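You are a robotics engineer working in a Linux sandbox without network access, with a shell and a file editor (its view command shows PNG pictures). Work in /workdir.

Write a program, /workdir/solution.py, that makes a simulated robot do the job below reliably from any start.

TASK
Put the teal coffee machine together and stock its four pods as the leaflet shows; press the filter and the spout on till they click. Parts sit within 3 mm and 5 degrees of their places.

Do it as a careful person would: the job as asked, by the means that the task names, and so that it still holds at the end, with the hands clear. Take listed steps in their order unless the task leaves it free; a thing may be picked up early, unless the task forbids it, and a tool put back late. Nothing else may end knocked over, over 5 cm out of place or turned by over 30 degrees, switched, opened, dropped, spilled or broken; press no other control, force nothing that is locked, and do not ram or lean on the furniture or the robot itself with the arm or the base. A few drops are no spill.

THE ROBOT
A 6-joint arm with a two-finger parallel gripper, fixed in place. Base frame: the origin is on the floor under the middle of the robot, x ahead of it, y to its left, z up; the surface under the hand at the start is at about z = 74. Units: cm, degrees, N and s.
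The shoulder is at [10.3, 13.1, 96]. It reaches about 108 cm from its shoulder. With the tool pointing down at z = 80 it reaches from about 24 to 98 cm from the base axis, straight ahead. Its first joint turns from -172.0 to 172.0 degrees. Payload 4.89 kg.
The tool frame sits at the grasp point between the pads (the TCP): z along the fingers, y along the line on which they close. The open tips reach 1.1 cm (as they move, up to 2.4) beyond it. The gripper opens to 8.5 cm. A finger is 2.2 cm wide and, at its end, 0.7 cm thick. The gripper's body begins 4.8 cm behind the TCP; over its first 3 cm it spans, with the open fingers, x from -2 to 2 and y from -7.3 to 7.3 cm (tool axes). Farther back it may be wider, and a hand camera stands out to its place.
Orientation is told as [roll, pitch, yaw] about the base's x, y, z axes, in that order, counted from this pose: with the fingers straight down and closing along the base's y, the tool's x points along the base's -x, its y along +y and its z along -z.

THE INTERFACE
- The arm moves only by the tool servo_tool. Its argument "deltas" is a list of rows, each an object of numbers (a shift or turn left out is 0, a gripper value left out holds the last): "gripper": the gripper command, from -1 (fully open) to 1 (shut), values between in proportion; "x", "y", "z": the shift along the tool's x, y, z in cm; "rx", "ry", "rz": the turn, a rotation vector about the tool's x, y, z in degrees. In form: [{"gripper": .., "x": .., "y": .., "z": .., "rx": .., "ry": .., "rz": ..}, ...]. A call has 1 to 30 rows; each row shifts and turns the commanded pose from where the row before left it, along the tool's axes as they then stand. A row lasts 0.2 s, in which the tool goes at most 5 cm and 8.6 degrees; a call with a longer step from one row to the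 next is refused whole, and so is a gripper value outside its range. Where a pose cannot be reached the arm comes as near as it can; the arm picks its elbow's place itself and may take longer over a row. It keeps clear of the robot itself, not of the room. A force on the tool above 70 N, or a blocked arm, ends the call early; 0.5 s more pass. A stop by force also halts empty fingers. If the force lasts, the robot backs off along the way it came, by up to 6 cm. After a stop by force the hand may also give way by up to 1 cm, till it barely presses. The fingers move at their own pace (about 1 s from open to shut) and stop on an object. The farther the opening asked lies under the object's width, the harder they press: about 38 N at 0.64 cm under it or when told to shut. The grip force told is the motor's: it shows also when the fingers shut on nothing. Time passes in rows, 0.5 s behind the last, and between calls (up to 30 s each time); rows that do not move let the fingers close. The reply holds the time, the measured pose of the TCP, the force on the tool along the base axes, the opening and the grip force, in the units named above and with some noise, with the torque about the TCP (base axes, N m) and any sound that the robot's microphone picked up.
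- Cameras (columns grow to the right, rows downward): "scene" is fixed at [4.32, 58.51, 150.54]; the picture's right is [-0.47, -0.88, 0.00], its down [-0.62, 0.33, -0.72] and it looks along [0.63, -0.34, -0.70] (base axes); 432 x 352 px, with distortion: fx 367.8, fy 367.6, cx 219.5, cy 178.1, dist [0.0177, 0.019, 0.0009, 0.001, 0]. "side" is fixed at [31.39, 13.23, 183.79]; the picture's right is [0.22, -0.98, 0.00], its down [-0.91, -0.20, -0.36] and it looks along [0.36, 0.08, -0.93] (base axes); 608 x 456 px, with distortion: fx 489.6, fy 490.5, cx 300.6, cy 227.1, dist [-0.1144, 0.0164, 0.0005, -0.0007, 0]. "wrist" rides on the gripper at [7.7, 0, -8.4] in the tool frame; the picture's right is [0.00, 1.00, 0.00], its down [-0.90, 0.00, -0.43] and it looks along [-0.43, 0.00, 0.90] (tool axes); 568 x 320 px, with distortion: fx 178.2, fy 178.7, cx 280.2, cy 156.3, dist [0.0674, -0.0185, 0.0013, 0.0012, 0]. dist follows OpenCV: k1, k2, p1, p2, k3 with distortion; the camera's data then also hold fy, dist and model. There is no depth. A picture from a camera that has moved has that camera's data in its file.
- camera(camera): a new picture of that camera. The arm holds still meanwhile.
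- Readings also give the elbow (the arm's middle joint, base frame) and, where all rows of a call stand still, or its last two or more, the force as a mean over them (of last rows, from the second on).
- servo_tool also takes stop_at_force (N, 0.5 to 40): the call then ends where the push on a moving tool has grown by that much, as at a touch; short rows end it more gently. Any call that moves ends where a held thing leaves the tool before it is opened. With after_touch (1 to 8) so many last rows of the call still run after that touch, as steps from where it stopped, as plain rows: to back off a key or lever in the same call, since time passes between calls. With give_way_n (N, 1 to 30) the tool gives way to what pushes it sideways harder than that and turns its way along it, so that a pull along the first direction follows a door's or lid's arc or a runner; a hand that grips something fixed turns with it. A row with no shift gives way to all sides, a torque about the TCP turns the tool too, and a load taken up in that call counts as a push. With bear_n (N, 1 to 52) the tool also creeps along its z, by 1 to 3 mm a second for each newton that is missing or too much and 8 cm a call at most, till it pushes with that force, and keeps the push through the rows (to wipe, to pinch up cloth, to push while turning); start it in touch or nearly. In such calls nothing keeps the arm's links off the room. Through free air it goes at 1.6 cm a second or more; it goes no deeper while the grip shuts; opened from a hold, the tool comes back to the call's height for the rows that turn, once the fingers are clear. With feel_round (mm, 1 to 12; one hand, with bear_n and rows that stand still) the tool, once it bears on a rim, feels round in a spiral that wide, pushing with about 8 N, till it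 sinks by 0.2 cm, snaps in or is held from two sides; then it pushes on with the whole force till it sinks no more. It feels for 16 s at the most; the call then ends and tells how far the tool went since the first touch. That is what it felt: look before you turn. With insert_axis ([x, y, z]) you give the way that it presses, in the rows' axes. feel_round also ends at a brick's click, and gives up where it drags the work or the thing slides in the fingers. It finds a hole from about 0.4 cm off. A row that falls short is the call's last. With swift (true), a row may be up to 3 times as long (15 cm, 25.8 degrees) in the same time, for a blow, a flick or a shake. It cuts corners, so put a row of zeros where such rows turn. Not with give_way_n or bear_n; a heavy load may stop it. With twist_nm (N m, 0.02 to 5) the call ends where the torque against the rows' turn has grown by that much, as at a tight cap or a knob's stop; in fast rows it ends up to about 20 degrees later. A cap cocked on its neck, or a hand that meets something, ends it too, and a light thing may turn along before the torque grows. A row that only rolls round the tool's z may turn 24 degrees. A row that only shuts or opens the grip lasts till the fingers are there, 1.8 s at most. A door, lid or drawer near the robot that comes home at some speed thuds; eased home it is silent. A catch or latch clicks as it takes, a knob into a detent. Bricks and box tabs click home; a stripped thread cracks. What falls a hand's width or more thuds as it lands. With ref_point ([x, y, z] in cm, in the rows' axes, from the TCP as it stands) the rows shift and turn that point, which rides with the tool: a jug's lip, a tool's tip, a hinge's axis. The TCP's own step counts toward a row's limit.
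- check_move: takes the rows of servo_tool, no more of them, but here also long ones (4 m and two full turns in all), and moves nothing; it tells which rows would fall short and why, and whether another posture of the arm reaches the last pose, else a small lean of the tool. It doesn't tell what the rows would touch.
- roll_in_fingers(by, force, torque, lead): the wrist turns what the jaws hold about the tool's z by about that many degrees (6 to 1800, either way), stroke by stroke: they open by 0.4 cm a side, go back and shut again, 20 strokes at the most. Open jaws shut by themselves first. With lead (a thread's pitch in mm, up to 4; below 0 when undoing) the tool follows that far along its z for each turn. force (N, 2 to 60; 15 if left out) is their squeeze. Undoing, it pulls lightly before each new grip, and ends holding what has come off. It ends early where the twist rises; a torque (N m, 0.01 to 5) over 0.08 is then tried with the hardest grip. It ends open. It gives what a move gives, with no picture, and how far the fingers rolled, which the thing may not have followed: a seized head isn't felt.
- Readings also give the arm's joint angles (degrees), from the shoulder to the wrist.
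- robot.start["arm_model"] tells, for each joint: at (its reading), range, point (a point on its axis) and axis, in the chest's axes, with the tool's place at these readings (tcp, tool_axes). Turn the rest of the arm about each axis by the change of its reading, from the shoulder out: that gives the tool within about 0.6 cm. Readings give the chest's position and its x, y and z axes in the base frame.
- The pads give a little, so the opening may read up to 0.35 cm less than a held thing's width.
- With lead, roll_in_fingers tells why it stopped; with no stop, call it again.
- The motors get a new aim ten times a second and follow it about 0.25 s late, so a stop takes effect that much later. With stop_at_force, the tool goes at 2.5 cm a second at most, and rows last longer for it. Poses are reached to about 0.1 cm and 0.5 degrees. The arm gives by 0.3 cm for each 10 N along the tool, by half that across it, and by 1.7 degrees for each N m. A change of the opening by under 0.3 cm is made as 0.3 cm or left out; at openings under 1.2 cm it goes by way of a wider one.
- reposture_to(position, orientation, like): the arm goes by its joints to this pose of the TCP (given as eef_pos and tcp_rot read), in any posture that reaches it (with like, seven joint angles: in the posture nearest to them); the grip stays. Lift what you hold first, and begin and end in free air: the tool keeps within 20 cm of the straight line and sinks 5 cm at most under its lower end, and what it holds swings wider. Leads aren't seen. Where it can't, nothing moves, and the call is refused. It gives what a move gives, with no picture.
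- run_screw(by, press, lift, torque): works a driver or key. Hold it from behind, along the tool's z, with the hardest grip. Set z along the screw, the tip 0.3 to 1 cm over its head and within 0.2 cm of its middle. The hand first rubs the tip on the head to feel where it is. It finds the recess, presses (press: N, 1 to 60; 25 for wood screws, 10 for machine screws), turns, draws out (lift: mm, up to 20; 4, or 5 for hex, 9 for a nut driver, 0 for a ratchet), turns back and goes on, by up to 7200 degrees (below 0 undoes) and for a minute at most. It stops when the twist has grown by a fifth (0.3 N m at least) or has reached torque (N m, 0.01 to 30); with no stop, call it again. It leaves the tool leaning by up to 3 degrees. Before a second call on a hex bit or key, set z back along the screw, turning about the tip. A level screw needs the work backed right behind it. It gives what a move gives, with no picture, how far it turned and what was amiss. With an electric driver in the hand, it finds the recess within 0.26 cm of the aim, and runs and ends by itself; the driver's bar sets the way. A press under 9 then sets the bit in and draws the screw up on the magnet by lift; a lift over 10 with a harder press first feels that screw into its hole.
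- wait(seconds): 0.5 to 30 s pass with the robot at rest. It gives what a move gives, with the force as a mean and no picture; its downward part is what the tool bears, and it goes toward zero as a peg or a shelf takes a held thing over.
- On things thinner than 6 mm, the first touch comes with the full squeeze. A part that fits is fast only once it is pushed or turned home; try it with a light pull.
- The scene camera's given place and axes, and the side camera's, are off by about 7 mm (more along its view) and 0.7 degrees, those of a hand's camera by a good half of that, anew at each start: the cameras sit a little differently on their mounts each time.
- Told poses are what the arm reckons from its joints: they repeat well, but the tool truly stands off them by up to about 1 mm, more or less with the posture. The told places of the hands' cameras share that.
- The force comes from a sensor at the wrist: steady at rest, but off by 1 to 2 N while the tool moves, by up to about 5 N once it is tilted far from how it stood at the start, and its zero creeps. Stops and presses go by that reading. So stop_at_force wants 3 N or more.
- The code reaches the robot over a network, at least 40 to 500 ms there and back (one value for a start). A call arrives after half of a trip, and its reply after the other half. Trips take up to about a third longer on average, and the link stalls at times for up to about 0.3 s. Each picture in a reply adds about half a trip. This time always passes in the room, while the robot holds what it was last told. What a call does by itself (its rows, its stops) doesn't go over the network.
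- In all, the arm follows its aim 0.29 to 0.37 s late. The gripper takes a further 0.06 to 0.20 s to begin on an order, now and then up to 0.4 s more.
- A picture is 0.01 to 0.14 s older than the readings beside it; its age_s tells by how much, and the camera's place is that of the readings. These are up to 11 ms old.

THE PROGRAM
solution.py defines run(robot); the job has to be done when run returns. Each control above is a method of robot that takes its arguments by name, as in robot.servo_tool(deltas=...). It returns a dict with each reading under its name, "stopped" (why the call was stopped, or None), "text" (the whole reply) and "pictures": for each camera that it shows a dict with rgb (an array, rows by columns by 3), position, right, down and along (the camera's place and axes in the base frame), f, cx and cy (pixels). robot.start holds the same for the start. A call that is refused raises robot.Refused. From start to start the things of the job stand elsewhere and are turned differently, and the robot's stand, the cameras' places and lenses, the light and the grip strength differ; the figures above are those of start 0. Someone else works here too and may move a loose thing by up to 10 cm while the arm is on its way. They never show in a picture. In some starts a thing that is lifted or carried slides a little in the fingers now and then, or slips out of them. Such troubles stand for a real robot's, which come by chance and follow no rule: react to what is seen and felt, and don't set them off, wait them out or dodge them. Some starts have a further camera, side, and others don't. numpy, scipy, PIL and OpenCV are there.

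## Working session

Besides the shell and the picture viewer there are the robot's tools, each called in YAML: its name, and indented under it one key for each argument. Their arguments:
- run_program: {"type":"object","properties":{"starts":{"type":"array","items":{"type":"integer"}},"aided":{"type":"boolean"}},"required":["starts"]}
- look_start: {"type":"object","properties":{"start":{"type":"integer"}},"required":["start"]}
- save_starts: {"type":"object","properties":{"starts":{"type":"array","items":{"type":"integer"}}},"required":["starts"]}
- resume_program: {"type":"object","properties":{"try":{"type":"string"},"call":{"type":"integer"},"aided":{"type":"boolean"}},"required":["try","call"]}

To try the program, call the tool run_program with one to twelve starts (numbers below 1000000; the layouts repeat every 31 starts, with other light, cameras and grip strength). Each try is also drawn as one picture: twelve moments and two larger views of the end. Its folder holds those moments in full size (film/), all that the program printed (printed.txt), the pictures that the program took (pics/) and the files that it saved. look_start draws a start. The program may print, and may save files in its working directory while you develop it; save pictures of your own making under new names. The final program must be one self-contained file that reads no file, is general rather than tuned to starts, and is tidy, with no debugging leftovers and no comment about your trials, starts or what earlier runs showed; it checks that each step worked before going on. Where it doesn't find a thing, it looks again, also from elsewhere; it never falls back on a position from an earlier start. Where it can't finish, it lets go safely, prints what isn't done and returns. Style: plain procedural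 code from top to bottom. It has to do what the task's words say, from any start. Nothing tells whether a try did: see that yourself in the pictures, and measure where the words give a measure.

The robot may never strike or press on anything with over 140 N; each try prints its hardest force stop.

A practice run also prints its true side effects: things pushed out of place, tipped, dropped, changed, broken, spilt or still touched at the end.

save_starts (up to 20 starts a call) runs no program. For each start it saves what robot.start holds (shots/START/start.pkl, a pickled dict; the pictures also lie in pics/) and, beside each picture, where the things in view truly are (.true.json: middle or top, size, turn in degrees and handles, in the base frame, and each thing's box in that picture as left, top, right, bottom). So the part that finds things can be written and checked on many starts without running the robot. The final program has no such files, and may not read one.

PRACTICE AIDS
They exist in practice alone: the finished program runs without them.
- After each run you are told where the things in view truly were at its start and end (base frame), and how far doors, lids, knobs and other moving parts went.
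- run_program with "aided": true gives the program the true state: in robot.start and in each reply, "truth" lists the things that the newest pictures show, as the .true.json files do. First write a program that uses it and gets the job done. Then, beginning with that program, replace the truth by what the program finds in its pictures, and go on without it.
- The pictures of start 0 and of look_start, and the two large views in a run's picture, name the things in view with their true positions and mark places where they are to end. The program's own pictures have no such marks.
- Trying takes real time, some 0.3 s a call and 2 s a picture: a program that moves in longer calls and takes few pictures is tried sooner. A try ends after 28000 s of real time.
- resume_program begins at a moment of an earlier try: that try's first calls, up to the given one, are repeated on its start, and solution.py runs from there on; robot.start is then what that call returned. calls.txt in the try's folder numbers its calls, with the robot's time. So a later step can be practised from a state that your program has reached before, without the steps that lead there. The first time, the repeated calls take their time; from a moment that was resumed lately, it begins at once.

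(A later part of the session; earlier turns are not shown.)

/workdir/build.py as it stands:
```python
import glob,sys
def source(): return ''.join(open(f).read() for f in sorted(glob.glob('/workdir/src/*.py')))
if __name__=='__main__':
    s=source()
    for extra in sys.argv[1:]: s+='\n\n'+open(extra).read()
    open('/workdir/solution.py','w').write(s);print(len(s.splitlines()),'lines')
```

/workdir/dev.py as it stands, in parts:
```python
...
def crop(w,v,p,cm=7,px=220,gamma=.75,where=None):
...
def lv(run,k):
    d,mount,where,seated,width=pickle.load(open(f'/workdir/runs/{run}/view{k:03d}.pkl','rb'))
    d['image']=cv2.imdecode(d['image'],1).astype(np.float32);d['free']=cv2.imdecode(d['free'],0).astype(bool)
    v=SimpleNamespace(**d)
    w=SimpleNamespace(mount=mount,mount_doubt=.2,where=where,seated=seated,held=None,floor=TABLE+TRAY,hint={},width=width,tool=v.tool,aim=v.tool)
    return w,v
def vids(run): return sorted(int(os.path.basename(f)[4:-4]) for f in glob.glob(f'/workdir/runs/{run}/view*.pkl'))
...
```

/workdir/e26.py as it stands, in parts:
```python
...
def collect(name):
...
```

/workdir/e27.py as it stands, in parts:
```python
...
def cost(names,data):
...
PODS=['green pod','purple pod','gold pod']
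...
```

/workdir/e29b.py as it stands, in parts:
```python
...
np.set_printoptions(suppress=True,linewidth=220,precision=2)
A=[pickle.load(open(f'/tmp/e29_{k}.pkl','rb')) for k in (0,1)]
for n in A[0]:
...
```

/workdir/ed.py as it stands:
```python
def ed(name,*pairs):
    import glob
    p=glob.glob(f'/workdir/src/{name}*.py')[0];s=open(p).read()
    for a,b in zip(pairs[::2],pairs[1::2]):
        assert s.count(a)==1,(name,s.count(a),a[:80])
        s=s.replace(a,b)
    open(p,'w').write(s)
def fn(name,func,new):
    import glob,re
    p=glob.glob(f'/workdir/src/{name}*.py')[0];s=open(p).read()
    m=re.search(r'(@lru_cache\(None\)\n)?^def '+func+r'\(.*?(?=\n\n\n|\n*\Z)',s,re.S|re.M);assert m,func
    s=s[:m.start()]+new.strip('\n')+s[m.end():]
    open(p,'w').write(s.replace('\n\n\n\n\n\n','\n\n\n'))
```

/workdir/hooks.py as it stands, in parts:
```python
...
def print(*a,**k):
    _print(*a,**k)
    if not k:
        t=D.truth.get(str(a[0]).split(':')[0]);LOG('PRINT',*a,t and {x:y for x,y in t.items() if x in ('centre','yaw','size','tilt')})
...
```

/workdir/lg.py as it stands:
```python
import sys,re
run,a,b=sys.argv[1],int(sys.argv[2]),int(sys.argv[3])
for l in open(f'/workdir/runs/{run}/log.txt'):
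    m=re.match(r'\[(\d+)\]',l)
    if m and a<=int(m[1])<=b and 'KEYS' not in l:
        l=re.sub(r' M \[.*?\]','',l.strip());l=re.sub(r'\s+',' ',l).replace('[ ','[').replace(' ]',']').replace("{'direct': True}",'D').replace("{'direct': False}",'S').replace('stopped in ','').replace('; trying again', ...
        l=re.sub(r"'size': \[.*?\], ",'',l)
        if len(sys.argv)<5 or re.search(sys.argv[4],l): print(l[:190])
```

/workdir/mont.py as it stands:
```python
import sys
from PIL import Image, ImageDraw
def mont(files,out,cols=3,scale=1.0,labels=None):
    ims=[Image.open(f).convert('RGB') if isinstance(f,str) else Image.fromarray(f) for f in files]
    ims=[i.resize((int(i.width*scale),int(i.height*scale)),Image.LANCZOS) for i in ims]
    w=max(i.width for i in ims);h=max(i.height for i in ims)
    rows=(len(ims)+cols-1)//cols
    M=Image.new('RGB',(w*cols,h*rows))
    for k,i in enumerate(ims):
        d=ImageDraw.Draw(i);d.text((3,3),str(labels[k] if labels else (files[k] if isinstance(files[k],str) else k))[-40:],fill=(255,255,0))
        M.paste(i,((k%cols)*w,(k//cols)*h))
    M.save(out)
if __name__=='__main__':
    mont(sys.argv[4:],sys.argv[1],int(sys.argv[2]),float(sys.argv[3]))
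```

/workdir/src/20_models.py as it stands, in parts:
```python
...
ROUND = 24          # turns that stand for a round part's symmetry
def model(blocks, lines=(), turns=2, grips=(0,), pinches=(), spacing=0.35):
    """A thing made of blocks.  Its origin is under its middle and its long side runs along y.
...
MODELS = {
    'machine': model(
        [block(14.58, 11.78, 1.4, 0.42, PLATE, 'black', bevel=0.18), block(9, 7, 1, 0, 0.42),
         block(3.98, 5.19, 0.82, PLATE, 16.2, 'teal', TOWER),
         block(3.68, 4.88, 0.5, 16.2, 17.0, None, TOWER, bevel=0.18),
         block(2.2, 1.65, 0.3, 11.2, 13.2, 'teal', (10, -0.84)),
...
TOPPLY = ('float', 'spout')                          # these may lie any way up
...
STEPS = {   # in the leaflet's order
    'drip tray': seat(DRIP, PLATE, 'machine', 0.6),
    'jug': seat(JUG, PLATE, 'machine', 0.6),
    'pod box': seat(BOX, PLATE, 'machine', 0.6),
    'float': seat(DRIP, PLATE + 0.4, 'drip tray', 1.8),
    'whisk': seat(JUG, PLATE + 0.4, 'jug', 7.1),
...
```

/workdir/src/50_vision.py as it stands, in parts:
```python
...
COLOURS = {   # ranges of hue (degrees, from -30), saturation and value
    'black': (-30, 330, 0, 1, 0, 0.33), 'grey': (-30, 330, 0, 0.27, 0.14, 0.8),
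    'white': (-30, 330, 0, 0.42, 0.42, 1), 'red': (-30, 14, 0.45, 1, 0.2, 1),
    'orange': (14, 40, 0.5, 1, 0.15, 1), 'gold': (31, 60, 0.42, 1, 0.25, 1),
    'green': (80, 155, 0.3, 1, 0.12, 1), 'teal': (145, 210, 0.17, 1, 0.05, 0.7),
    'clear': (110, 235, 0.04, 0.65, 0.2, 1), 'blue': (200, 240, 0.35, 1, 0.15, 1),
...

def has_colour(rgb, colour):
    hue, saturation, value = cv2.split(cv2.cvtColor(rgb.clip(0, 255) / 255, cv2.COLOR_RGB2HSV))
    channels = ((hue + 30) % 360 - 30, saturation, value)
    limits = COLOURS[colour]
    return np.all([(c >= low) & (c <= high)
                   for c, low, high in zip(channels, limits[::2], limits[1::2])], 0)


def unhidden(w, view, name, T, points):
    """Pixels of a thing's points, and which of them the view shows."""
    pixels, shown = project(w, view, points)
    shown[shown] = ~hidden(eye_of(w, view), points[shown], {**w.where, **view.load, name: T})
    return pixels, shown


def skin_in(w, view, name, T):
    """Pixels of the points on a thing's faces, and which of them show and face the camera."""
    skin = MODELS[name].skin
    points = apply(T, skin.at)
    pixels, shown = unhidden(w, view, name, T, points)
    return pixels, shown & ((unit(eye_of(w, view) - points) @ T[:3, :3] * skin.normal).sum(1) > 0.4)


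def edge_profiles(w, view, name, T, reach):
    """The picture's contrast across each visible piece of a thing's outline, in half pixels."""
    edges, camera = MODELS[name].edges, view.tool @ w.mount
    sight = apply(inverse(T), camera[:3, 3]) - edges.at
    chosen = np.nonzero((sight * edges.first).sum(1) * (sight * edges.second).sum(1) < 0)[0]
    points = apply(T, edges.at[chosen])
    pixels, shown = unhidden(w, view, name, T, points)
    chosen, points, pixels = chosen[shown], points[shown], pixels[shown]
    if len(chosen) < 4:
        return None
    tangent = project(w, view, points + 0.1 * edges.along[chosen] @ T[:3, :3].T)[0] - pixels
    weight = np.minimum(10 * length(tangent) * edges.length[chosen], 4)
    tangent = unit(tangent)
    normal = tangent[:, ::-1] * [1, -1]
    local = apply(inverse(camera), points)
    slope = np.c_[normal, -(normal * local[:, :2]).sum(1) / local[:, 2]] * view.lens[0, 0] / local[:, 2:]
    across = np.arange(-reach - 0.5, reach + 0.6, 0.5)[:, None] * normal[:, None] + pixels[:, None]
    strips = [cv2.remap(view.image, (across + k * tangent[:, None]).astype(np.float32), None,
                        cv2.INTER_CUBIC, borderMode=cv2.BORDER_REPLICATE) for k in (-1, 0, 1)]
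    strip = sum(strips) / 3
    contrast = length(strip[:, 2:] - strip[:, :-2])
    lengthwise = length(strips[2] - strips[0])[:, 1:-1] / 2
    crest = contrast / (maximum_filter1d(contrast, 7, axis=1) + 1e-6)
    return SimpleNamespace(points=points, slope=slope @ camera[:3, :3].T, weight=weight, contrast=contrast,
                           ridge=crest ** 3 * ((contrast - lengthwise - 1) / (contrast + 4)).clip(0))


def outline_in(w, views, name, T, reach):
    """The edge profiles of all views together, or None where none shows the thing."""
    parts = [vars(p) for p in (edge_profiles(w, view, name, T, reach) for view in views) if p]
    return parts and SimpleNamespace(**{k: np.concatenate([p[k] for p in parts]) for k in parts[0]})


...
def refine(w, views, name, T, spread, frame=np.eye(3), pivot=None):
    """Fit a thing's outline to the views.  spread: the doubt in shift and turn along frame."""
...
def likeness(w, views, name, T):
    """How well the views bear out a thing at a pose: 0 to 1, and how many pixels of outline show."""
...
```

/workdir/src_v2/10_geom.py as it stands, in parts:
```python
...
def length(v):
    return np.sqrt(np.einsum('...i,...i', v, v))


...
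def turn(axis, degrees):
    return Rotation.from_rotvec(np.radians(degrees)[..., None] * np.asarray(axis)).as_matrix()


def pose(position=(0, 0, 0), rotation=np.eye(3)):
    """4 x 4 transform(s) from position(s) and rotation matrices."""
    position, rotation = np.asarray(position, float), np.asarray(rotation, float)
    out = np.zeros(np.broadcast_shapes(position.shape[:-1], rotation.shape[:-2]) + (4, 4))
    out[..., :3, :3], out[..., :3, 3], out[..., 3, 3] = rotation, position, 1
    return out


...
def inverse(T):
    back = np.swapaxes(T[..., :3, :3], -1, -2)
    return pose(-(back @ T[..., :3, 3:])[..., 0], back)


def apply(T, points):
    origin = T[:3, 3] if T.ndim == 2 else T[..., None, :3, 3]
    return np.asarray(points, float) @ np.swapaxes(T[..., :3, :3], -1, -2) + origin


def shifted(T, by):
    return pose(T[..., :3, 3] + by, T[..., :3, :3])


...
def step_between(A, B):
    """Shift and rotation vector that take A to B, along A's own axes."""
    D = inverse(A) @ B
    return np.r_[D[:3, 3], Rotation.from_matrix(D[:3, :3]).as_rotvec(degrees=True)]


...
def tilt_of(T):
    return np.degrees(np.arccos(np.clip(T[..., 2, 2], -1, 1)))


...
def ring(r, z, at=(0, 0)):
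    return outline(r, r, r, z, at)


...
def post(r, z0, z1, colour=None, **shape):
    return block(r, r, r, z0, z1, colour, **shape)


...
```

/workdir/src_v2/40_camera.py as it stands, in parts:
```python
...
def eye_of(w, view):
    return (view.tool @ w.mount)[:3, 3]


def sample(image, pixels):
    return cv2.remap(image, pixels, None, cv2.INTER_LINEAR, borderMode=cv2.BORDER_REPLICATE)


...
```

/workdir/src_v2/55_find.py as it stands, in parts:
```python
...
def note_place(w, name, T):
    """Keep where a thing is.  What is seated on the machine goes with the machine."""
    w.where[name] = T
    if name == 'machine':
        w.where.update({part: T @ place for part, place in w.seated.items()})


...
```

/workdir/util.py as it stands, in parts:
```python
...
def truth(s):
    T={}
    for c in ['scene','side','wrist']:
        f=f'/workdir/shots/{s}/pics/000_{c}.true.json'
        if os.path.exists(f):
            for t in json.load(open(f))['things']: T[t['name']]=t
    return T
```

View /workdir/v/a.png

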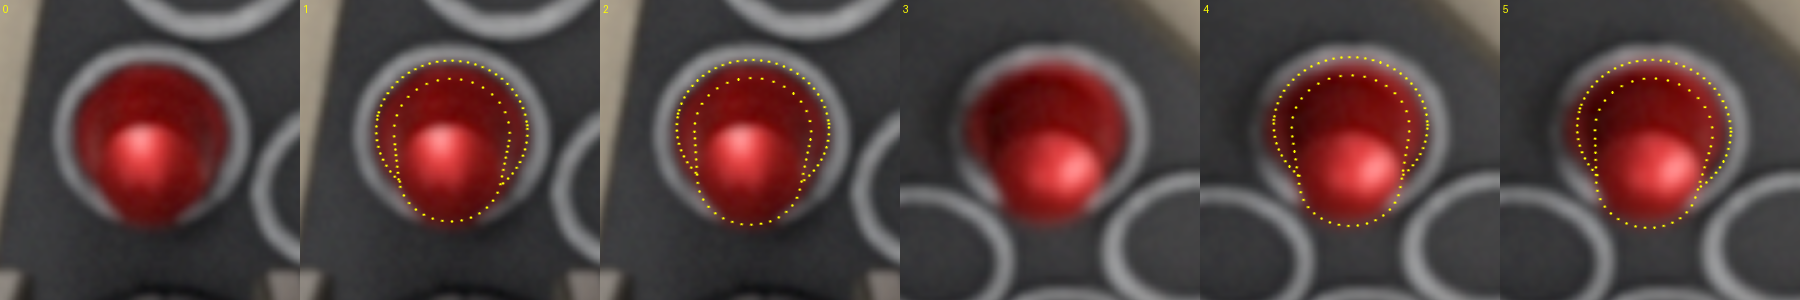

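```bash
cd /workdir && export OMP_NUM_THREADS=1 && python3 - <<'E'
from ed import *
ed('50',"""    strip = sum(strips) / 3
""","""    if name.endswith(' pod'):   # told by their colour from the grey rings round them
        strips = [strip - VIVID * strip.mean(-1, keepdims=True) for strip in strips]
    strip = sum(strips) / 3
""","def has_colour","VIVID=0.7\ndef has_colour")
E
cat > /tmp/a.py <<'E'
import sys;sys.argv=sys.argv[:1]
exec(open('/workdir/e27.py').read())
data={n:collect(n) for n in PODS}
def judge(w,V,name,seat):
    lean=np.clip(14/MODELS[name].radius,2,6)
    T=refine(w,V,name,seat,[.25,.25,.25,lean,lean,3]);S=refine(w, V, name, seat, [0.04, 0.04, 0.06, 0.3, 0.3, 0.5])
    seen=outline_in(w,V,name,T,1)
    off=length(seen.points-apply(seat@inverse(T),seen.points))
    a,px=likeness(w,V,name,S)
    return np.percentile(off,75),likeness(w,V,name,T)[0]-a,a,px
A=[pickle.load(open(f'/tmp/e29_{k}.pkl','rb')) for k in (0,1)];cases=[]
for n in PODS+['red pod']:
    for run,i,*_ in A[0][n]+A[1][n]:
        ids=vids(run);k=ids.index(i);w=lv(run,i)[0];V=[lv(run,j)[1] for j in ids[k-1:k+1]]
        w.where[n]=w.where['machine']@STEPS[n].place
        note_place(w,'machine',refine(w,V,'machine',w.where['machine'],[0.15, 0.15, 0.08, 0.1, 0.1, 0.4]))
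        cases.append((run,i,n,w,V))
for VIVID in (0,.6,.8,.95):
    print(VIVID,cost(PODS,data)[1]);r=[];p=[]
    for run,i,n,w,V in cases:
        seat=w.where['machine']@STEPS[n].place
        a=np.random.default_rng(i).uniform(0,360);ax=turn(Z,a)@X
        r.append(judge(w,V,n,seat));p.append(judge(w,V,n,seat@inverse(pose(.25*Z+.25*np.cross(Z,ax),turn(ax,7.)))))
    r,p=np.array(r),np.array(p);o=np.argsort(-r[:,0])[:5]
    print('   med',np.median(r,0),[(cases[k][0][-3:],cases[k][2][:3],r[k,:2].round(2).tolist()) for k in o],'\n   bad off',np.sort(p[:,0])[[0,1,2,28]],'gain',np.sort(p[:,1])[[0,1,2,5,28]])
E
python3 /tmp/a.py
```

```text
0 like 0.584 bias [-0.    0.03  0.01] sd [0.06 0.05 0.07]
   med [  0.11   0.01   0.6  336.97] [('315', 'red', [0.68, 0.09]), ('319', 'gre', [0.6, 0.16]), ('319', 'pur', [0.31, -0.02]), ('317', 'pur', [0.28, 0.0]), ('315', 'gre', [0.26, 0.05])] 
   bad off [0.18 0.21 0.23 0.4 ] gain [-0.03 -0.02 -0.01  0.    0.13]
0.6 like 0.509 bias [-0.01  0.03  0.01] sd [0.07 0.06 0.07]
   med [  0.11   0.     0.59 336.96] [('319', 'gre', [0.61, 0.15]), ('319', 'pur', [0.25, -0.0]), ('315', 'gre', [0.22, 0.04]), ('317', 'pur', [0.19, -0.01]), ('312', 'gre', [0.18, 0.04])] 
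   bad off [0.13 0.23 0.26 0.43] gain [-0.02 -0.02  0.    0.02  0.13]
0.8 like 0.457 bias [-0.02  0.03 -0.  ] sd [0.08 0.06 0.08]
   med [  0.12   0.01   0.58 337.01] [('319', 'gre', [0.64, 0.14]), ('315', 'pur', [0.24, -0.01]), ('312', 'gre', [0.19, 0.02]), ('315', 'gre', [0.17, 0.02]), ('311', 'red', [0.17, 0.01])] 
   bad off [0.15 0.17 0.24 0.45] gain [-0.05 -0.02 -0.02  0.02  0.16]
0.95 like 0.408 bias [-0.03  0.02 -0.04] sd [0.09 0.06 0.1 ]
   med [  0.14   0.     0.56 337.01] [('319', 'gre', [0.65, 0.13]), ('322', 'gre', [0.2, -0.01]), ('326', 'gre', [0.19, -0.0]), ('316', 'gre', [0.19, 0.01]), ('314', 'gre', [0.19, 0.01])] 
   bad off [0.1  0.12 0.13 0.45] gain [-0.04 -0.01  0.03  0.07  0.21]
```

```bash
cd /workdir && export OMP_NUM_THREADS=1 && python3 - <<'E'
from ed import *
ed('50',"""    if name.endswith(' pod'):   # told by their colour from the grey rings round them
        strips = [strip - VIVID * strip.mean(-1, keepdims=True) for strip in strips]
""","","VIVID=0.7\n","")
E
cat > e30.py <<'E'
exec(open('/workdir/dev.py').read())
import collections
rows=collections.defaultdict(list)
for f in sorted(glob.glob('runs/01[245]_*/log.txt'))[int(sys.argv[1])::2]:
    run=f.split('/')[1];ids=vids(run)
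    for i in ids[15::3]:
        w,v=lv(run,i)
        for name,T in w.where.items():
            if name in w.seated or name in('machine','leaflet') or tilt_of(T)>4 and name not in TOPPLY: continue
            t=v.truth.get(name);th=MODELS[name]
            if t and length(apply(T,th.centre)-t['centre'])>.6: continue
            if length(eye_of(w,v)-T[:3,3])>30+th.radius or unhidden(w,v,name,T,apply(T,th.skin.at))[1].mean()<.2: continue
            F=refine(w,[v],name,T,[.15,.15,.1,.2,.2,1]);e=outline_in(w,[v],name,F,3)
            if not e: continue
            px,sh=skin_in(w,v,name,F);cols={}
            for c in set(th.skin.colour[sh])-{''}: cols[c]=sample(v.image,px[None,sh&(th.skin.colour==c)])[0]
            a=np.random.default_rng(i).uniform(0,360);B=refine(w,[v],name,shifted(T,turn(Z,a)@X*(4+th.radius/2)),[.25,.25,.15,.3,.3,2.5]);eb=outline_in(w,[v],name,B,3)
            rows[name].append((run,i,np.average(e.ridge[:,5:8].max(1),weights=e.weight),e.weight.sum(),cols,eb and np.average(eb.ridge[:,5:8].max(1),weights=eb.weight) or 0))
pickle.dump(dict(rows),open(f'/tmp/e30_{sys.argv[1]}.pkl','wb'))
E
cat > e30b.py <<'E'
exec(open('/workdir/dev.py').read())
A=[pickle.load(open(f'/tmp/e30_{k}.pkl','rb')) for k in (0,1)]
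for n in STEPS:
    R=A[0].get(n,[])+A[1].get(n,[])
    e=np.array([r[2] for r in R]);s=np.array([np.concatenate([np.ones(1)]+[has_colour(x[None],c)[0] for c,x in r[4].items() if c in COLOURS]).mean() for r in R])
    L=e*np.minimum(1,.2+s)
    print(f'{n:10} n{len(R)} edges',np.percentile(e,[1,5,50]),'share',np.percentile(s,[1,5,50]),'like',np.percentile(L,[1,5,50]),'off-edges',np.percentile([r[5] for r in R],[50,95,99]),[R[k][0][-3:]+':'+str(R[k][1]) for k in np.argsort(L)[:3]])
    if len(sys.argv)>1:
      for c in {c for r in R for c in r[4]}:
        m=np.array([np.median(cv2.cvtColor(r[4][c][None].clip(0,255)/255,cv2.COLOR_RGB2HSV)[0],0) for r in R if c in r[4]]);m[:,0]=(m[:,0]+30)%360-30
        if c in sys.argv[1:]: print('       ',c,COLOURS.get(c),np.percentile(m,[1,10,50,90,99],axis=0).T.round(2).tolist())
E
time (python3 e30.py 0 & python3 e30.py 1; wait); python3 e30b.py clear slate grey teal black white
```

```text
drip tray  n54 edges [0.52 0.54 0.66] share [0.43 0.64 0.88] like [0.35 0.46 0.65] off-edges [0.14 0.27 0.31] ['316:164', '319:55', '312:55']
        grey (-30, 330, 0, 0.27, 0.14, 0.8) [[-0.07, 49.34, 219.52, 256.97, 289.3], [0.02, 0.03, 0.05, 0.13, 0.14], [0.15, 0.23, 0.35, 0.47, 0.6]]
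jug        n46 edges [0.52 0.55 0.64] share [1. 1. 1.] like [0.52 0.55 0.64] off-edges [0.1  0.19 0.24] ['319:64', '323:62', '316:172']
pod box    n73 edges [0.58 0.6  0.68] share [0.64 0.78 0.95] like [0.52 0.57 0.67] off-edges [0.14 0.27 0.31] ['319:80', '316:172', '321:255']
        slate (-30, 330, 0, 0.45, 0.04, 0.62) [[16.23, 24.06, 198.79, 244.26, 256.36], [0.04, 0.05, 0.07, 0.17, 0.22], [0.06, 0.09, 0.19, 0.29, 0.41]]
float      n128 edges [0.19 0.51 0.75] share [0.17 0.26 0.93] like [0.09 0.3  0.73] off-edges [0.09 0.23 0.33] ['314:105', '314:109', '316:221']
whisk      n159 edges [0.37 0.43 0.57] share [0.14 0.28 0.82] like [0.18 0.25 0.52] off-edges [0.09 0.24 0.35] ['319:317', '321:274', '319:33']
        white (-30, 330, 0, 0.42, 0.42, 1) [[18.08, 21.52, 27.5, 38.98, 196.58], [0.01, 0.05, 0.22, 0.38, 0.46], [0.27, 0.42, 0.6, 0.91, 1.0]]
cup grid   n181 edges [0.51 0.53 0.69] share [1. 1. 1.] like [0.51 0.53 0.69] off-edges [0.14 0.33 0.58] ['314:109', '314:105', '317:226']
round lid  n117 edges [0.4  0.54 0.68] share [0.8  0.92 1.  ] like [0.36 0.51 0.68] off-edges [0.13 0.28 0.39] ['315:202', '323:183', '319:194']
        black (-30, 330, 0, 1, 0, 0.33) [[14.93, 21.07, 116.0, 266.45, 300.0], [0.03, 0.04, 0.07, 0.13, 0.25], [0.07, 0.09, 0.13, 0.23, 0.29]]
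box lid    n177 edges [0.42 0.54 0.71] share [0.5  0.83 0.97] like [0.42 0.52 0.7 ] off-edges [0.16 0.42 0.72] ['319:202', '317:163', '319:95']
        grey (-30, 330, 0, 0.27, 0.14, 0.8) [[-21.63, 41.24, 219.79, 265.61, 318.72], [0.02, 0.02, 0.04, 0.11, 0.14], [0.21, 0.38, 0.48, 0.61, 0.74]]
tank       n46 edges [0.56 0.57 0.67] share [0.46 0.57 0.91] like [0.46 0.51 0.66] off-edges [0.19 0.34 0.38] ['319:240', '322:208', '313:245']
        clear (110, 235, 0.04, 0.65, 0.2, 1) [[128.83, 163.83, 196.4, 203.71, 206.01], [0.08, 0.11, 0.19, 0.31, 0.36], [0.21, 0.32, 0.4, 0.49, 0.59]]
filter     n92 edges [0.34 0.48 0.66] share [0.14 0.41 0.89] like [0.19 0.23 0.63] off-edges [0.13 0.25 0.29] ['321:138', '324:280', '315:170']
        white (-30, 330, 0, 0.42, 0.42, 1) [[23.24, 26.51, 41.26, 188.99, 221.26], [0.03, 0.04, 0.13, 0.26, 0.34], [0.28, 0.33, 0.61, 0.87, 0.98]]
tank lid   n60 edges [0.52 0.57 0.72] share [0.23 0.47 0.99] like [0.29 0.43 0.71] off-edges [0.21 0.38 0.51] ['325:230', '322:277', '321:97']
        black (-30, 330, 0, 1, 0, 0.33) [[-19.53, 17.56, 221.19, 272.57, 309.54], [0.03, 0.04, 0.06, 0.17, 0.22], [0.08, 0.1, 0.18, 0.31, 0.39]]
brew unit  n106 edges [0.48 0.58 0.74] share [0.62 0.75 0.91] like [0.47 0.56 0.73] off-edges [0.14 0.26 0.41] ['323:399', '315:279', '315:230']
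        black (-30, 330, 0, 1, 0, 0.33) [[19.41, 23.18, 39.75, 224.26, 289.91], [0.02, 0.06, 0.17, 0.31, 0.4], [0.05, 0.07, 0.13, 0.23, 0.32]]
hood       n160 edges [0.54 0.58 0.73] share [0.36 0.54 0.89] like [0.39 0.53 0.69] off-edges [0.16 0.35 0.43] ['323:399', '318:233', '327:305']
        teal (145, 210, 0.17, 1, 0.05, 0.7) [[148.34, 168.41, 183.08, 189.79, 195.67], [0.16, 0.26, 0.38, 0.52, 0.58], [0.12, 0.19, 0.29, 0.44, 0.64]]
spout      n261 edges [0.36 0.51 0.65] share [0.2  0.42 0.84] like [0.23 0.38 0.62] off-edges [0.14 0.39 0.5 ] ['320:371', '320:446', '320:430']
        black (-30, 330, 0, 1, 0, 0.33) [[-2.89, 13.45, 21.28, 127.39, 301.1], [0.05, 0.11, 0.46, 0.86, 0.94], [0.02, 0.05, 0.13, 0.43, 0.76]]
        teal (145, 210, 0.17, 1, 0.05, 0.7) [[38.48, 166.86, 183.91, 190.15, 195.39], [0.17, 0.26, 0.41, 0.52, 0.58], [0.08, 0.17, 0.33, 0.46, 0.65]]
red pod    n115 edges [0.47 0.53 0.67] share [0.74 0.9  0.98] like [0.43 0.53 0.67] off-edges [0.11 0.38 0.5 ] ['320:261', '315:403', '314:260']
green pod  n97 edges [0.36 0.48 0.67] share [0.38 0.7  0.98] like [0.26 0.43 0.67] off-edges [0.1  0.29 0.74] ['322:301', '321:442', '315:424']
purple pod n166 edges [0.38 0.48 0.7 ] share [0.6  0.83 0.94] like [0.28 0.47 0.7 ] off-edges [0.12 0.31 0.51] ['317:472', '321:653', '319:619']
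gold pod   n118 edges [0.39 0.5  0.69] share [0.59 0.77 0.99] like [0.38 0.48 0.69] off-edges [0.09 0.32 0.48] ['315:472', '312:444', '319:642']
real	0m43.560s
user	1m21.590s
sys	0m0.886s
```

```bash
cd /workdir && export OMP_NUM_THREADS=1 && python3 lg.py 015_start323 205 420 | cut -c1-170 | head -60
```

```text
[206] machine True [0.01 -0.01 0.05 0.04 0.03 0.03] [0.46 1765.34] err [0.05 -0.07 0.05] yaw 0.5
[206] sits True seen [0.05 -0.01 -0.05 -0.46 1.87 -0.71] TRUE off seat [0.01 -0.03 -0.11]
[206] ===== tank clock 525.6 real 572
[208] confirm False [0.17 526.64] moved [0. 0. 0.] z 74.42 err [0.1 -0.01 0.02] yaw -0.2
[208] search tank [69.1 -78.51 81.42] {}
[299] search -> tank True [69.04 -78.52 88.36] tilt 180.0 [0.5 1238.06]
[309] study [0.54 2086.36] dark 0.0 up [-0. -0. -1. 88.37] turned 0.0
[309] plan D None
[309] plan S cost 15.1 width 5.8 skew 0 tcp [0. -0.59 -0.26] pick tilt 52 put tilt False cpu 2.1
[316] confirm True [0.52 565.21] moved [0. 0.02 -0.01] z 88.36
[321] picked w 5.81 held-plan [-0.09 0.04 -0.01 0.27 -0.22 -0.15]
[324] hold [0.03 0. 0. -0.1 0.08 0.13] [0.58 447.06] w 5.81
[325] 27 stop_at=4 F [1.2, 0.8, 3.0] w 5.81 at [20.07 -23.78 2.46] | row 25: FORCE
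[325] let go at [20.07 -23.78 2.46] tilt 89.9 F [1.2, 0.8, 3.0]
[327] ===== tank clock 839.2 real 872
[329] confirm True [0.68 472.55] moved [0.08 -0.01 0.02] z 78.74
[337] study [0.61 2375.09] dark -0.06 up [-0. 1. -0. 78.69] turned 179.0
[337] plan D cost 5.4 width 5.8 skew 0 tcp [0. -1.07 14.63] pick tilt 38 put tilt 52 cpu 0.1
[338] PRINT tank: there is no way to the tank {'centre': [30.5, -60.4, 78.7], 'yaw': -60.0, 'tilt': 90}
[341] machine True [-0. 0. -0.01 0.01 0.08 0.] [0.53 2020.24] err [0.05 -0.08 0.04] yaw 0.5
[341] ===== tank clock 873.3 real 903
[343] confirm True [0.74 429.59] moved [-0.01 0.08 -0.15] z 78.54
[351] study [0.63 2386.8] dark -0.07 up [0. -1. -0. 78.69] turned 180.0
[351] plan D cost 5.1 width 5.8 skew 0 tcp [0. -0.32 14.11] pick tilt 45 put tilt 45 cpu 0.1
[354] confirm True [0.62 648.93] moved [0.01 -0. -0.02] z 78.68
[359] picked w 5.81 held-plan [-0.08 0.03 0.16 -0.06 0.42 -0.2]
[363] hold [0.02 -0.01 0.01 -0.04 0.21 0.01] [0.68 457.91] w 5.81 err [-0.05 -0.02 -0.03] yaw 0.3
[363] machine True [-0.01 0.04 0. -0.02 0.04 -0.03] [0.38 1078.37] err [0.09 -0.07 0.04] yaw 0.5
[365] 15 stop_at=5 F [-2.0, 0.2, -3.3] w 5.81 at [0.06 -0.06 0.44] | row 10: FORCE
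[366] hold [0.01 -0. 0.01 -0.02 0.23 0.02] [0.71 452.03] w 5.81 err [-0.03 0. -0.14] yaw 0.4
[367] 16 stop_at=12 F [-1.0, -0.1, -1.2] w 5.81 at [0.06 0.02 -0.12] | row 14: FORCE
[367] let go at [0.06 0.02 -0.12] tilt 0.2 F [-1.0, -0.1, -1.2]
[372] machine True [-0.03 -0.01 0.05 -0.01 0.03 -0.09] [0.41 1517.79] err [0.08 -0.05 0.09] yaw 0.4
[372] sits True seen [0.1 0.14 -0.14 1.09 -0.37 0.19] TRUE off seat [0.07 -0. -0.08]
[372] ===== filter clock 951.4 real 988
[374] search hood [57.34 -63.98 76.98] {'everywhere': False}
[384] search -> hood True [57.35 -64. 74.41] tilt 1.0 [0.65 1079.53]
[384] confirm True [0.61 228.81] moved [-0.03 -0.1 -0.07] z 74.32
[384] plan D cost 3.0 width 1.4 skew 0 tcp [0. 0.2 13.76] pick tilt 15 put tilt 15 cpu 0.7
[387] confirm True [0.66 303.2] moved [0.02 0.06 0.05] z 74.37
[392] 7 F [-0.8, 0.0, -0.8] w 0.0 at [30.61 10.18 0.8] | row 7: the held thing left the tool
[392] PRINT filter: the filter slipped out of the fingers None
[395] machine True [0.09 -0.07 -0.04 -0.04 -0.04 0.14] [0.56 1938.23] err [0.02 -0.13 0.05] yaw 0.5
[395] ===== filter clock 999.0 real 1036
[395] search filter [69.72 -70.05 91.12] {}
[405] search -> filter True [69.49 -69.97 74.42] tilt 0.0 [0.64 750.29]
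[405] plan D cost 3.0 width 1.4 skew 0 tcp [0. 0.2 13.76] pick tilt 15 put tilt 15 cpu 0.4
[408] confirm True [0.68 302.44] moved [0.02 0.03 -0.] z 74.42
[413] picked w 1.41 held-plan [-0.02 0.03 0.08 0.12 -0.11 0.28]
[416] hold [0.23 -0.01 -0.08 0.05 -1.74 -0.02] [0.78 322.87] w 1.36
[416] machine True [-0.09 -0.01 -0.04 0. 0.01 -0.06] [0.39 1600.42] err [0.01 -0.04 0.01] yaw 0.4
[418] 15 stop_at=5 F [0.1, 0.2, 0.9] w 1.36 at [-0.14 -0.09 13.77] | row 9: FORCE
[419] hold [-0. -0. -0. 0.01 0. -0.] [0.74 322.94] w 1.36
[420] 27 stop_at=28 F [0.3, 0.2, 1.7] w 1.36 at [-0.07 -0.01 13.01] | row 23: FORCE
```

```bash
cd /workdir && export OMP_NUM_THREADS=1 && cat > /tmp/a.py <<'E'
exec(open('/workdir/dev.py').read())
run='015_start323';ims=[];lab=[]
for ids,k in (([208,303,305,307,309,316],316),([329,331,333,335,337,354],343)):
    w=lv(run,k)[0];T=w.where['tank']
    for i in ids:
        i=min(vids(run),key=lambda j:abs(j-i));_,v=lv(run,i);ims.append(crop(w,v,apply(T,MODELS['tank'].centre),11,400,.8));lab.append(str(i))
mont(ims,'v/a.png',4,labels=lab)
print(np.round(apply(inverse(w.where['tank']),eye_of(w,lv(run,333)[1]))))
E
python3 /tmp/a.py
```

```text
[ -0.  14. -10.]
```

View /workdir/v/a.png

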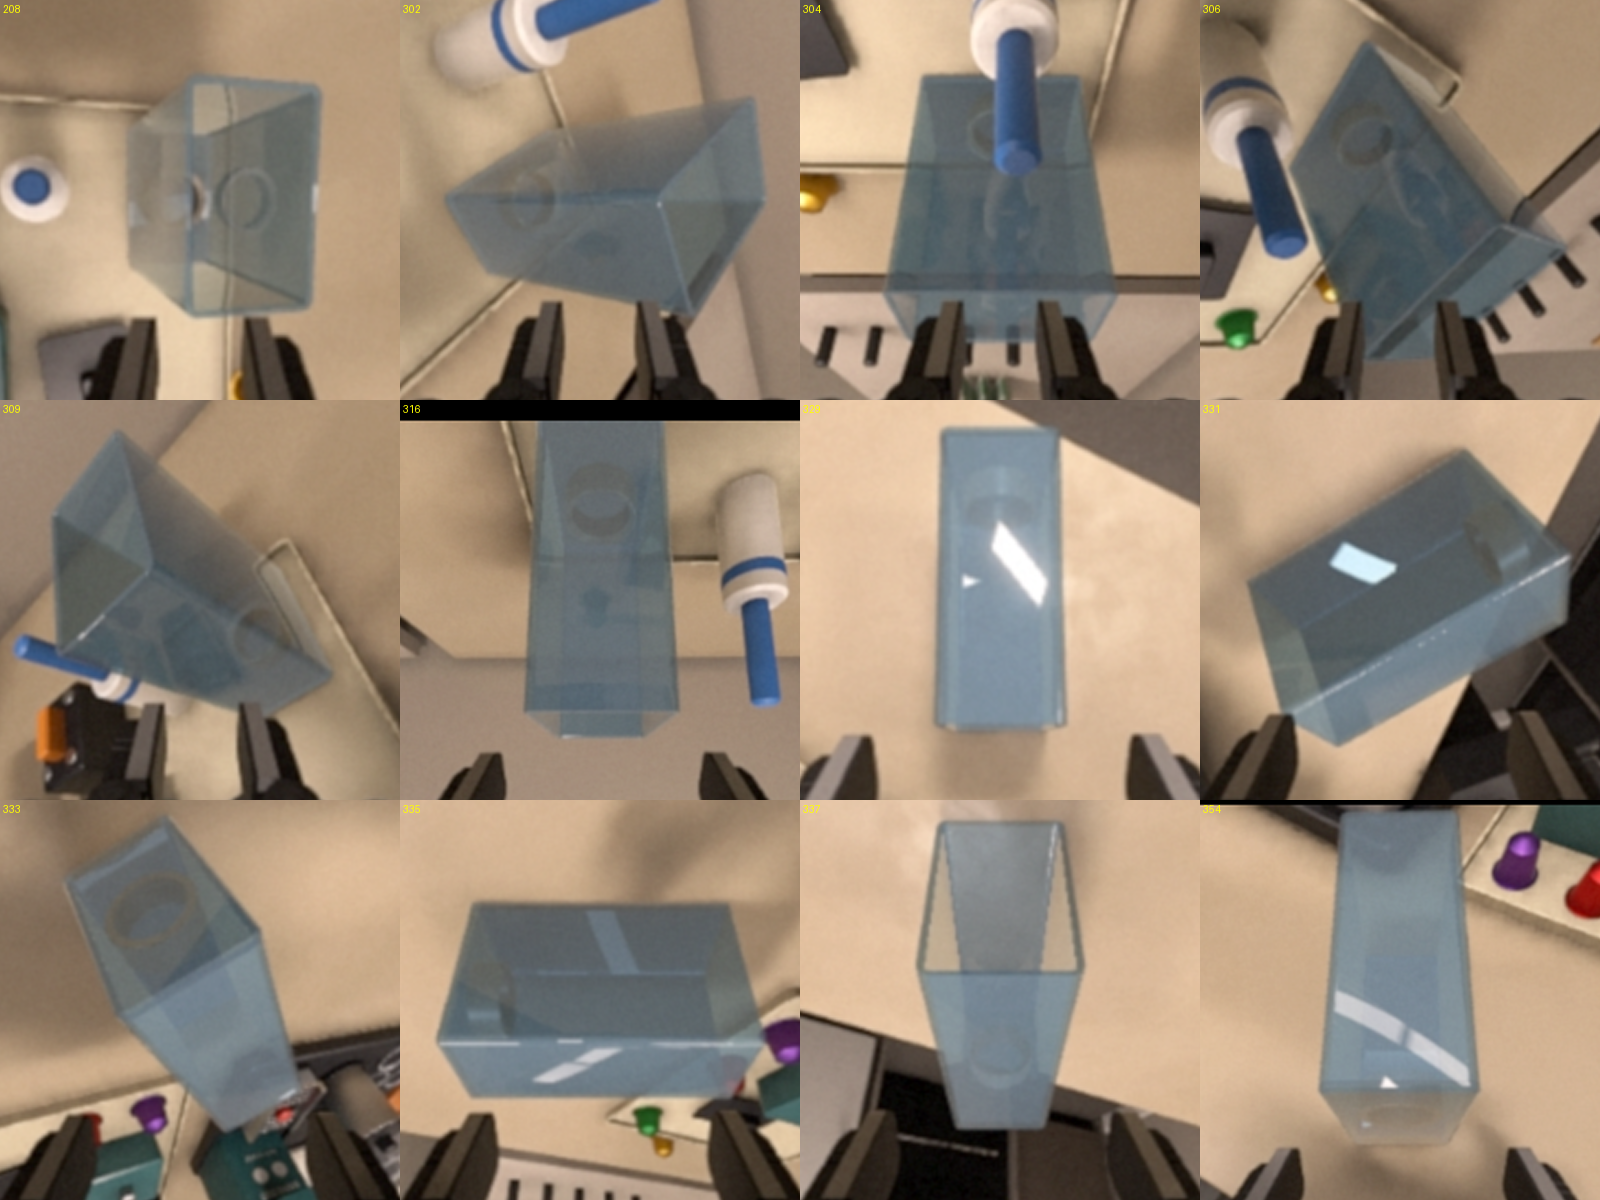

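```bash
cd /workdir && export OMP_NUM_THREADS=1 && cat > /tmp/a.py <<'E'
exec(open('/workdir/dev.py').read())
FL=pose((0,0,14),turn(X,180.))
run='015_start323';cases=[]
def V_(run,ids): return [lv(run,min(vids(run),key=lambda j:abs(j-i)))[1] for i in ids]
w=lv(run,316)[0];cases.append(('up study',w,V_(run,[302,304,306,309]),w.where['tank']@FL))
cases.append(('up 3',w,V_(run,[295,297,299]),w.where['tank']@FL))
w=lv(run,343)[0];cases.append(('lying',w,V_(run,[331,333,335,337]),w.where['tank']))
cases.append(('lying2',w,V_(run,[345,347,349,351]),w.where['tank']))
for f in sorted(glob.glob('runs/01[45]_*/log.txt')):
    r=f.split('/')[1];L=open(f).read().splitlines()
    k=[i for i,l in enumerate(L) if '===== tank c' in l]
    if not k: continue
    ids=[int(l[1:l.index(']')]) for l in L[k[0]:k[0]+7] if 'confirm True' in l]
    if len(ids)==2 and r!=run: w=lv(r,ids[1])[0];cases.append((r,w,V_(r,ids),w.where['tank']))
def sc(w,V,T): return likeness(w,V,'socket',T)[0]
def setm(r,z0,z1,wall): MODELS['socket']=model([post(r,z0,z1,'clear',wall=wall)],turns=ROUND)
COLOURS.pop('clear')
p=dict(r=1.9,z0=.4,z1=1.9,wall=.25)
def ev(): return np.array([(sc(w,V,T),sc(w,V,T@FL)) for _,w,V,T in cases])
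setm(**p);best=ev()[:,0].mean();print(best)
for step in (.2,.1,.05):
    for k in p:
        for s in (1,-1):
            for _ in range(4):
                q={**p,k:round(p[k]+s*step,2)}
                if q[k]<=0: break
                setm(**q);c=ev()[:,0].mean()
                if c>best+.002: best,p=c,q
                else: break
setm(**p);print(p,best)
for c,e in zip(cases,ev()): print(c[0],e)
ims=[crop(w,v,apply(T,Z),5,300,.8,{'socket':T}) for _,w,V,T in cases[:3:2] for v in V]
mont(ims,'v/a.png',4)
E
python3 /tmp/a.py
```

```text
0.249165309564793
{'r': 1.8, 'z0': 0.15, 'z1': 1.55, 'wall': 0.15} 0.3512525814206263
up study [0.32 0.07]
up 3 [0. 0.]
lying [0.12 0.05]
lying2 [0.1  0.05]
014_start311 [0.42 0.13]
014_start312 [0.43 0.09]
015_start313 [0.46 0.15]
015_start314 [0.43 0.09]
015_start317 [0.33 0.08]
015_start318 [0.41 0.1 ]
015_start319 [0.5  0.09]
015_start320 [0.36 0.12]
015_start322 [0.41 0.08]
015_start324 [0.4  0.07]
015_start325 [0.54 0.07]
015_start326 [0.39 0.17]
```

View /workdir/v/a.png

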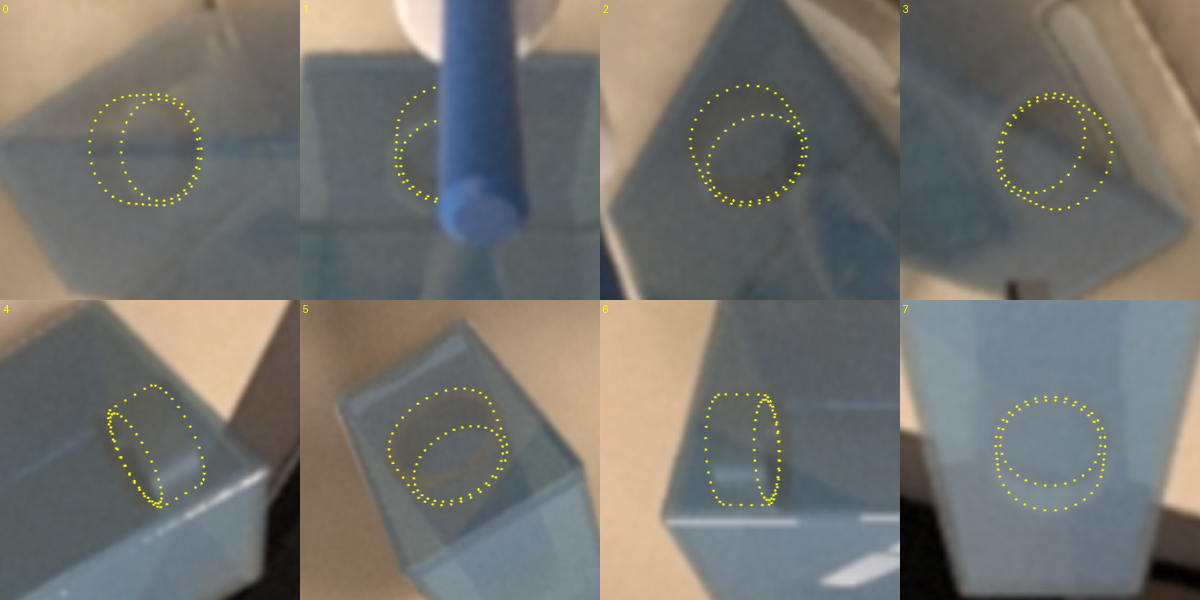

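```bash
cd /workdir && export OMP_NUM_THREADS=1 && python3 - <<'E'
s=open('/tmp/a.py').read()
s=s.replace("def sc(w,V,T): return likeness(w,V,'socket',T)[0]","def fit(w,V,T): return refine(w,V,'socket',T,[.1,.1,.2,.1,.1,.1])\ndef sc(w,V,T): return likeness(w,V,'socket',fit(w,V,T))[0]")
s=s.replace("cases.append(('up 3',w,V_(run,[295,297,299]),w.where['tank']@FL))\n","")
s=s.replace("p=dict(r=1.9,z0=.4,z1=1.9,wall=.25)","p=dict(r=1.85,z0=.3,z1=1.8,wall=.2)\ncases[1:3]=[(n,w,V,refine(w,V,'tank',T,[.2,.2,.2,1,1,1])) for n,w,V,T in cases[1:3]]")
s=s.replace("for c,e in zip(cases,ev()): print(c[0],e)","for c,e in zip(cases,ev()): print(c[0],e,step_between(c[3],fit(*c[1:]))[:3])")
s=s.replace("ims=[crop(w,v,apply(T,Z),5,300,.8,{'socket':T}) for _,w,V,T in cases[:3:2] for v in V]","""def st(im):
    f=im.astype(np.float32);m=cv2.GaussianBlur(f,(0,0),25);return (128+5*(f-m)).clip(0,255).astype(np.uint8)
ims=[x for _,w,V,T in cases[1:2] for o in (0,1) for v in V for x in [crop(w,v,apply(T,Z),4,300,.8,{'socket':fit(w,V,T)}) if o else st(crop(w,v,apply(T,Z),4,300,.8))]]""")
open('/tmp/a.py','w').write(s)
E
python3 /tmp/a.py
```

```text
0.3706834319197094
{'r': 1.8, 'z0': 0.4, 'z1': 1.8, 'wall': 0.1} 0.4063115757555796
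up study [0.34 0.1 ] [ 0.03  0.03 -0.21]
lying [0.18 0.1 ] [ 0.13  0.09 -0.06]
lying2 [0.19 0.11] [-0.11  0.32  0.15]
014_start311 [0.42 0.18] [ 0.01  0.03 -0.15]
014_start312 [0.44 0.2 ] [ 0.06  0.03 -0.2 ]
015_start313 [0.5  0.16] [ 0.08  0.07 -0.18]
015_start314 [0.43 0.16] [ 0.05  0.02 -0.19]
015_start317 [0.35 0.12] [ 0.04  0.07 -0.11]
015_start318 [0.43 0.16] [-0.01  0.08 -0.2 ]
015_start319 [0.49 0.13] [ 0.01  0.07 -0.19]
015_start320 [0.38 0.17] [ 0.04  0.07 -0.24]
015_start322 [0.46 0.14] [-0.01  0.13 -0.26]
015_start324 [0.45 0.16] [ 0.07  0.08 -0.22]
015_start325 [0.59 0.14] [-0.    0.1  -0.22]
015_start326 [0.44 0.19] [ 0.09  0.05 -0.22]
```

View /workdir/v/a.png

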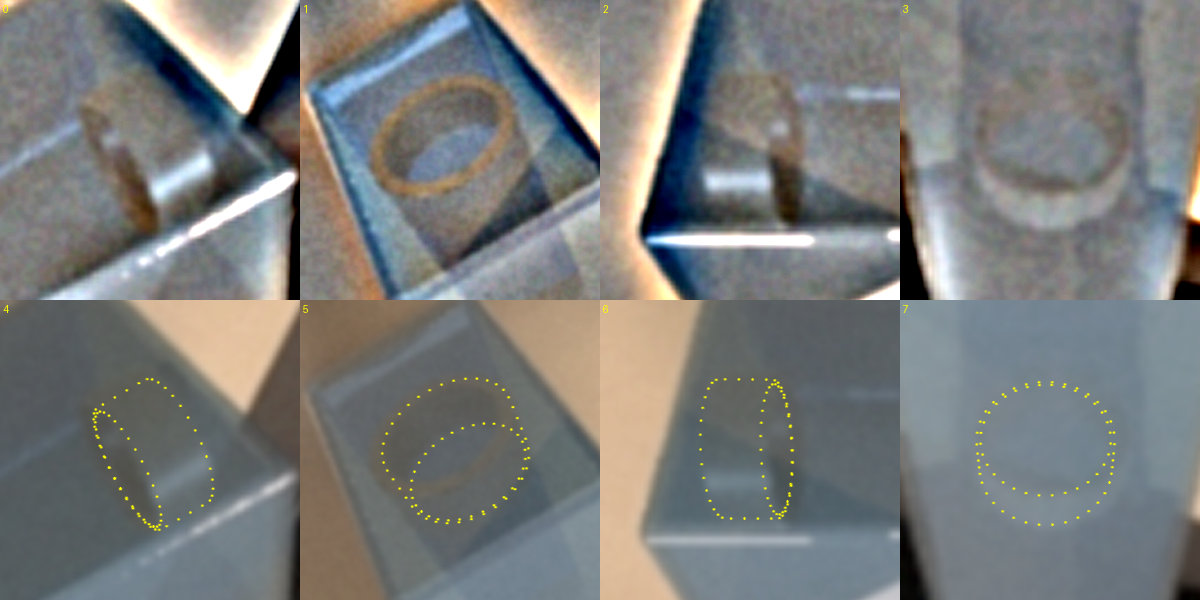

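```bash
cd /workdir && export OMP_NUM_THREADS=1 && python3 - <<'E'
s=open('/tmp/a.py').read().split("def fit(")[0]
s+='''
COLOURS.pop('clear')
cases[1:3]=[(n,w,V,refine(w,V,'tank',T,[.2,.2,.2,1,1,1])) for n,w,V,T in cases[1:3]]
for r,z0,z1,wall,lines in [(1.8,.2,1.6,.15,0),(1.9,.2,1.6,.25,0),(1.9,.2,1.6,.25,1),(1.85,.2,1.6,.22,1),(1.85,.2,1.6,.22,2),(1.9,.2,1.8,.25,2),(1.9,.1,1.7,.25,2)]:
  MODELS['socket']=model([post(r,z0,z1,'clear',wall=wall)],[ring(r-wall,z0),ring(r,z0)][:lines],turns=ROUND)
  for sp in (.01,.1):
    E=np.array([[likeness(w,V,'socket',refine(w,V,'socket',P,[sp,sp,sp,.1,.1,.1]))[0] for P in (T,T@FL)] for _,w,V,T in cases])
    print(r,z0,z1,wall,lines,sp,E[:3].ravel(),E[3:].mean(0),(E[3:,0]-E[3:,1]).min().round(2))
'''
open('/tmp/a.py','w').write(s)
E
python3 /tmp/a.py
```

```text
1.8 0.2 1.6 0.15 0 0.01 [0.33 0.06 0.14 0.04 0.12 0.05] [0.41 0.11] 0.2
1.8 0.2 1.6 0.15 0 0.1 [0.33 0.1  0.18 0.07 0.14 0.09] [0.44 0.15] 0.22
1.9 0.2 1.6 0.25 0 0.01 [0.29 0.05 0.16 0.06 0.13 0.08] [0.35 0.12] 0.14
1.9 0.2 1.6 0.25 0 0.1 [0.29 0.09 0.19 0.07 0.16 0.09] [0.38 0.15] 0.15
1.9 0.2 1.6 0.25 1 0.01 [0.24 0.05 0.16 0.05 0.13 0.07] [0.32 0.12] 0.11
1.9 0.2 1.6 0.25 1 0.1 [0.23 0.09 0.19 0.06 0.14 0.07] [0.33 0.15] 0.05
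1.85 0.2 1.6 0.22 1 0.01 [0.25 0.06 0.14 0.04 0.12 0.06] [0.33 0.11] 0.12
1.85 0.2 1.6 0.22 1 0.1 [0.24 0.1  0.17 0.06 0.13 0.07] [0.35 0.15] 0.06
1.85 0.2 1.6 0.22 2 0.01 [0.23 0.06 0.15 0.05 0.13 0.05] [0.33 0.11] 0.12
1.85 0.2 1.6 0.22 2 0.1 [0.23 0.11 0.17 0.07 0.14 0.07] [0.34 0.15] 0.01
1.9 0.2 1.8 0.25 2 0.01 [0.19 0.06 0.17 0.05 0.15 0.06] [0.31 0.12] 0.09
1.9 0.2 1.8 0.25 2 0.1 [0.21 0.11 0.19 0.08 0.16 0.08] [0.31 0.15] -0.05
1.9 0.1 1.7 0.25 2 0.01 [0.2  0.06 0.14 0.05 0.12 0.06] [0.3  0.11] 0.1
1.9 0.1 1.7 0.25 2 0.1 [0.21 0.11 0.18 0.06 0.16 0.08] [0.31 0.15] -0.05
```

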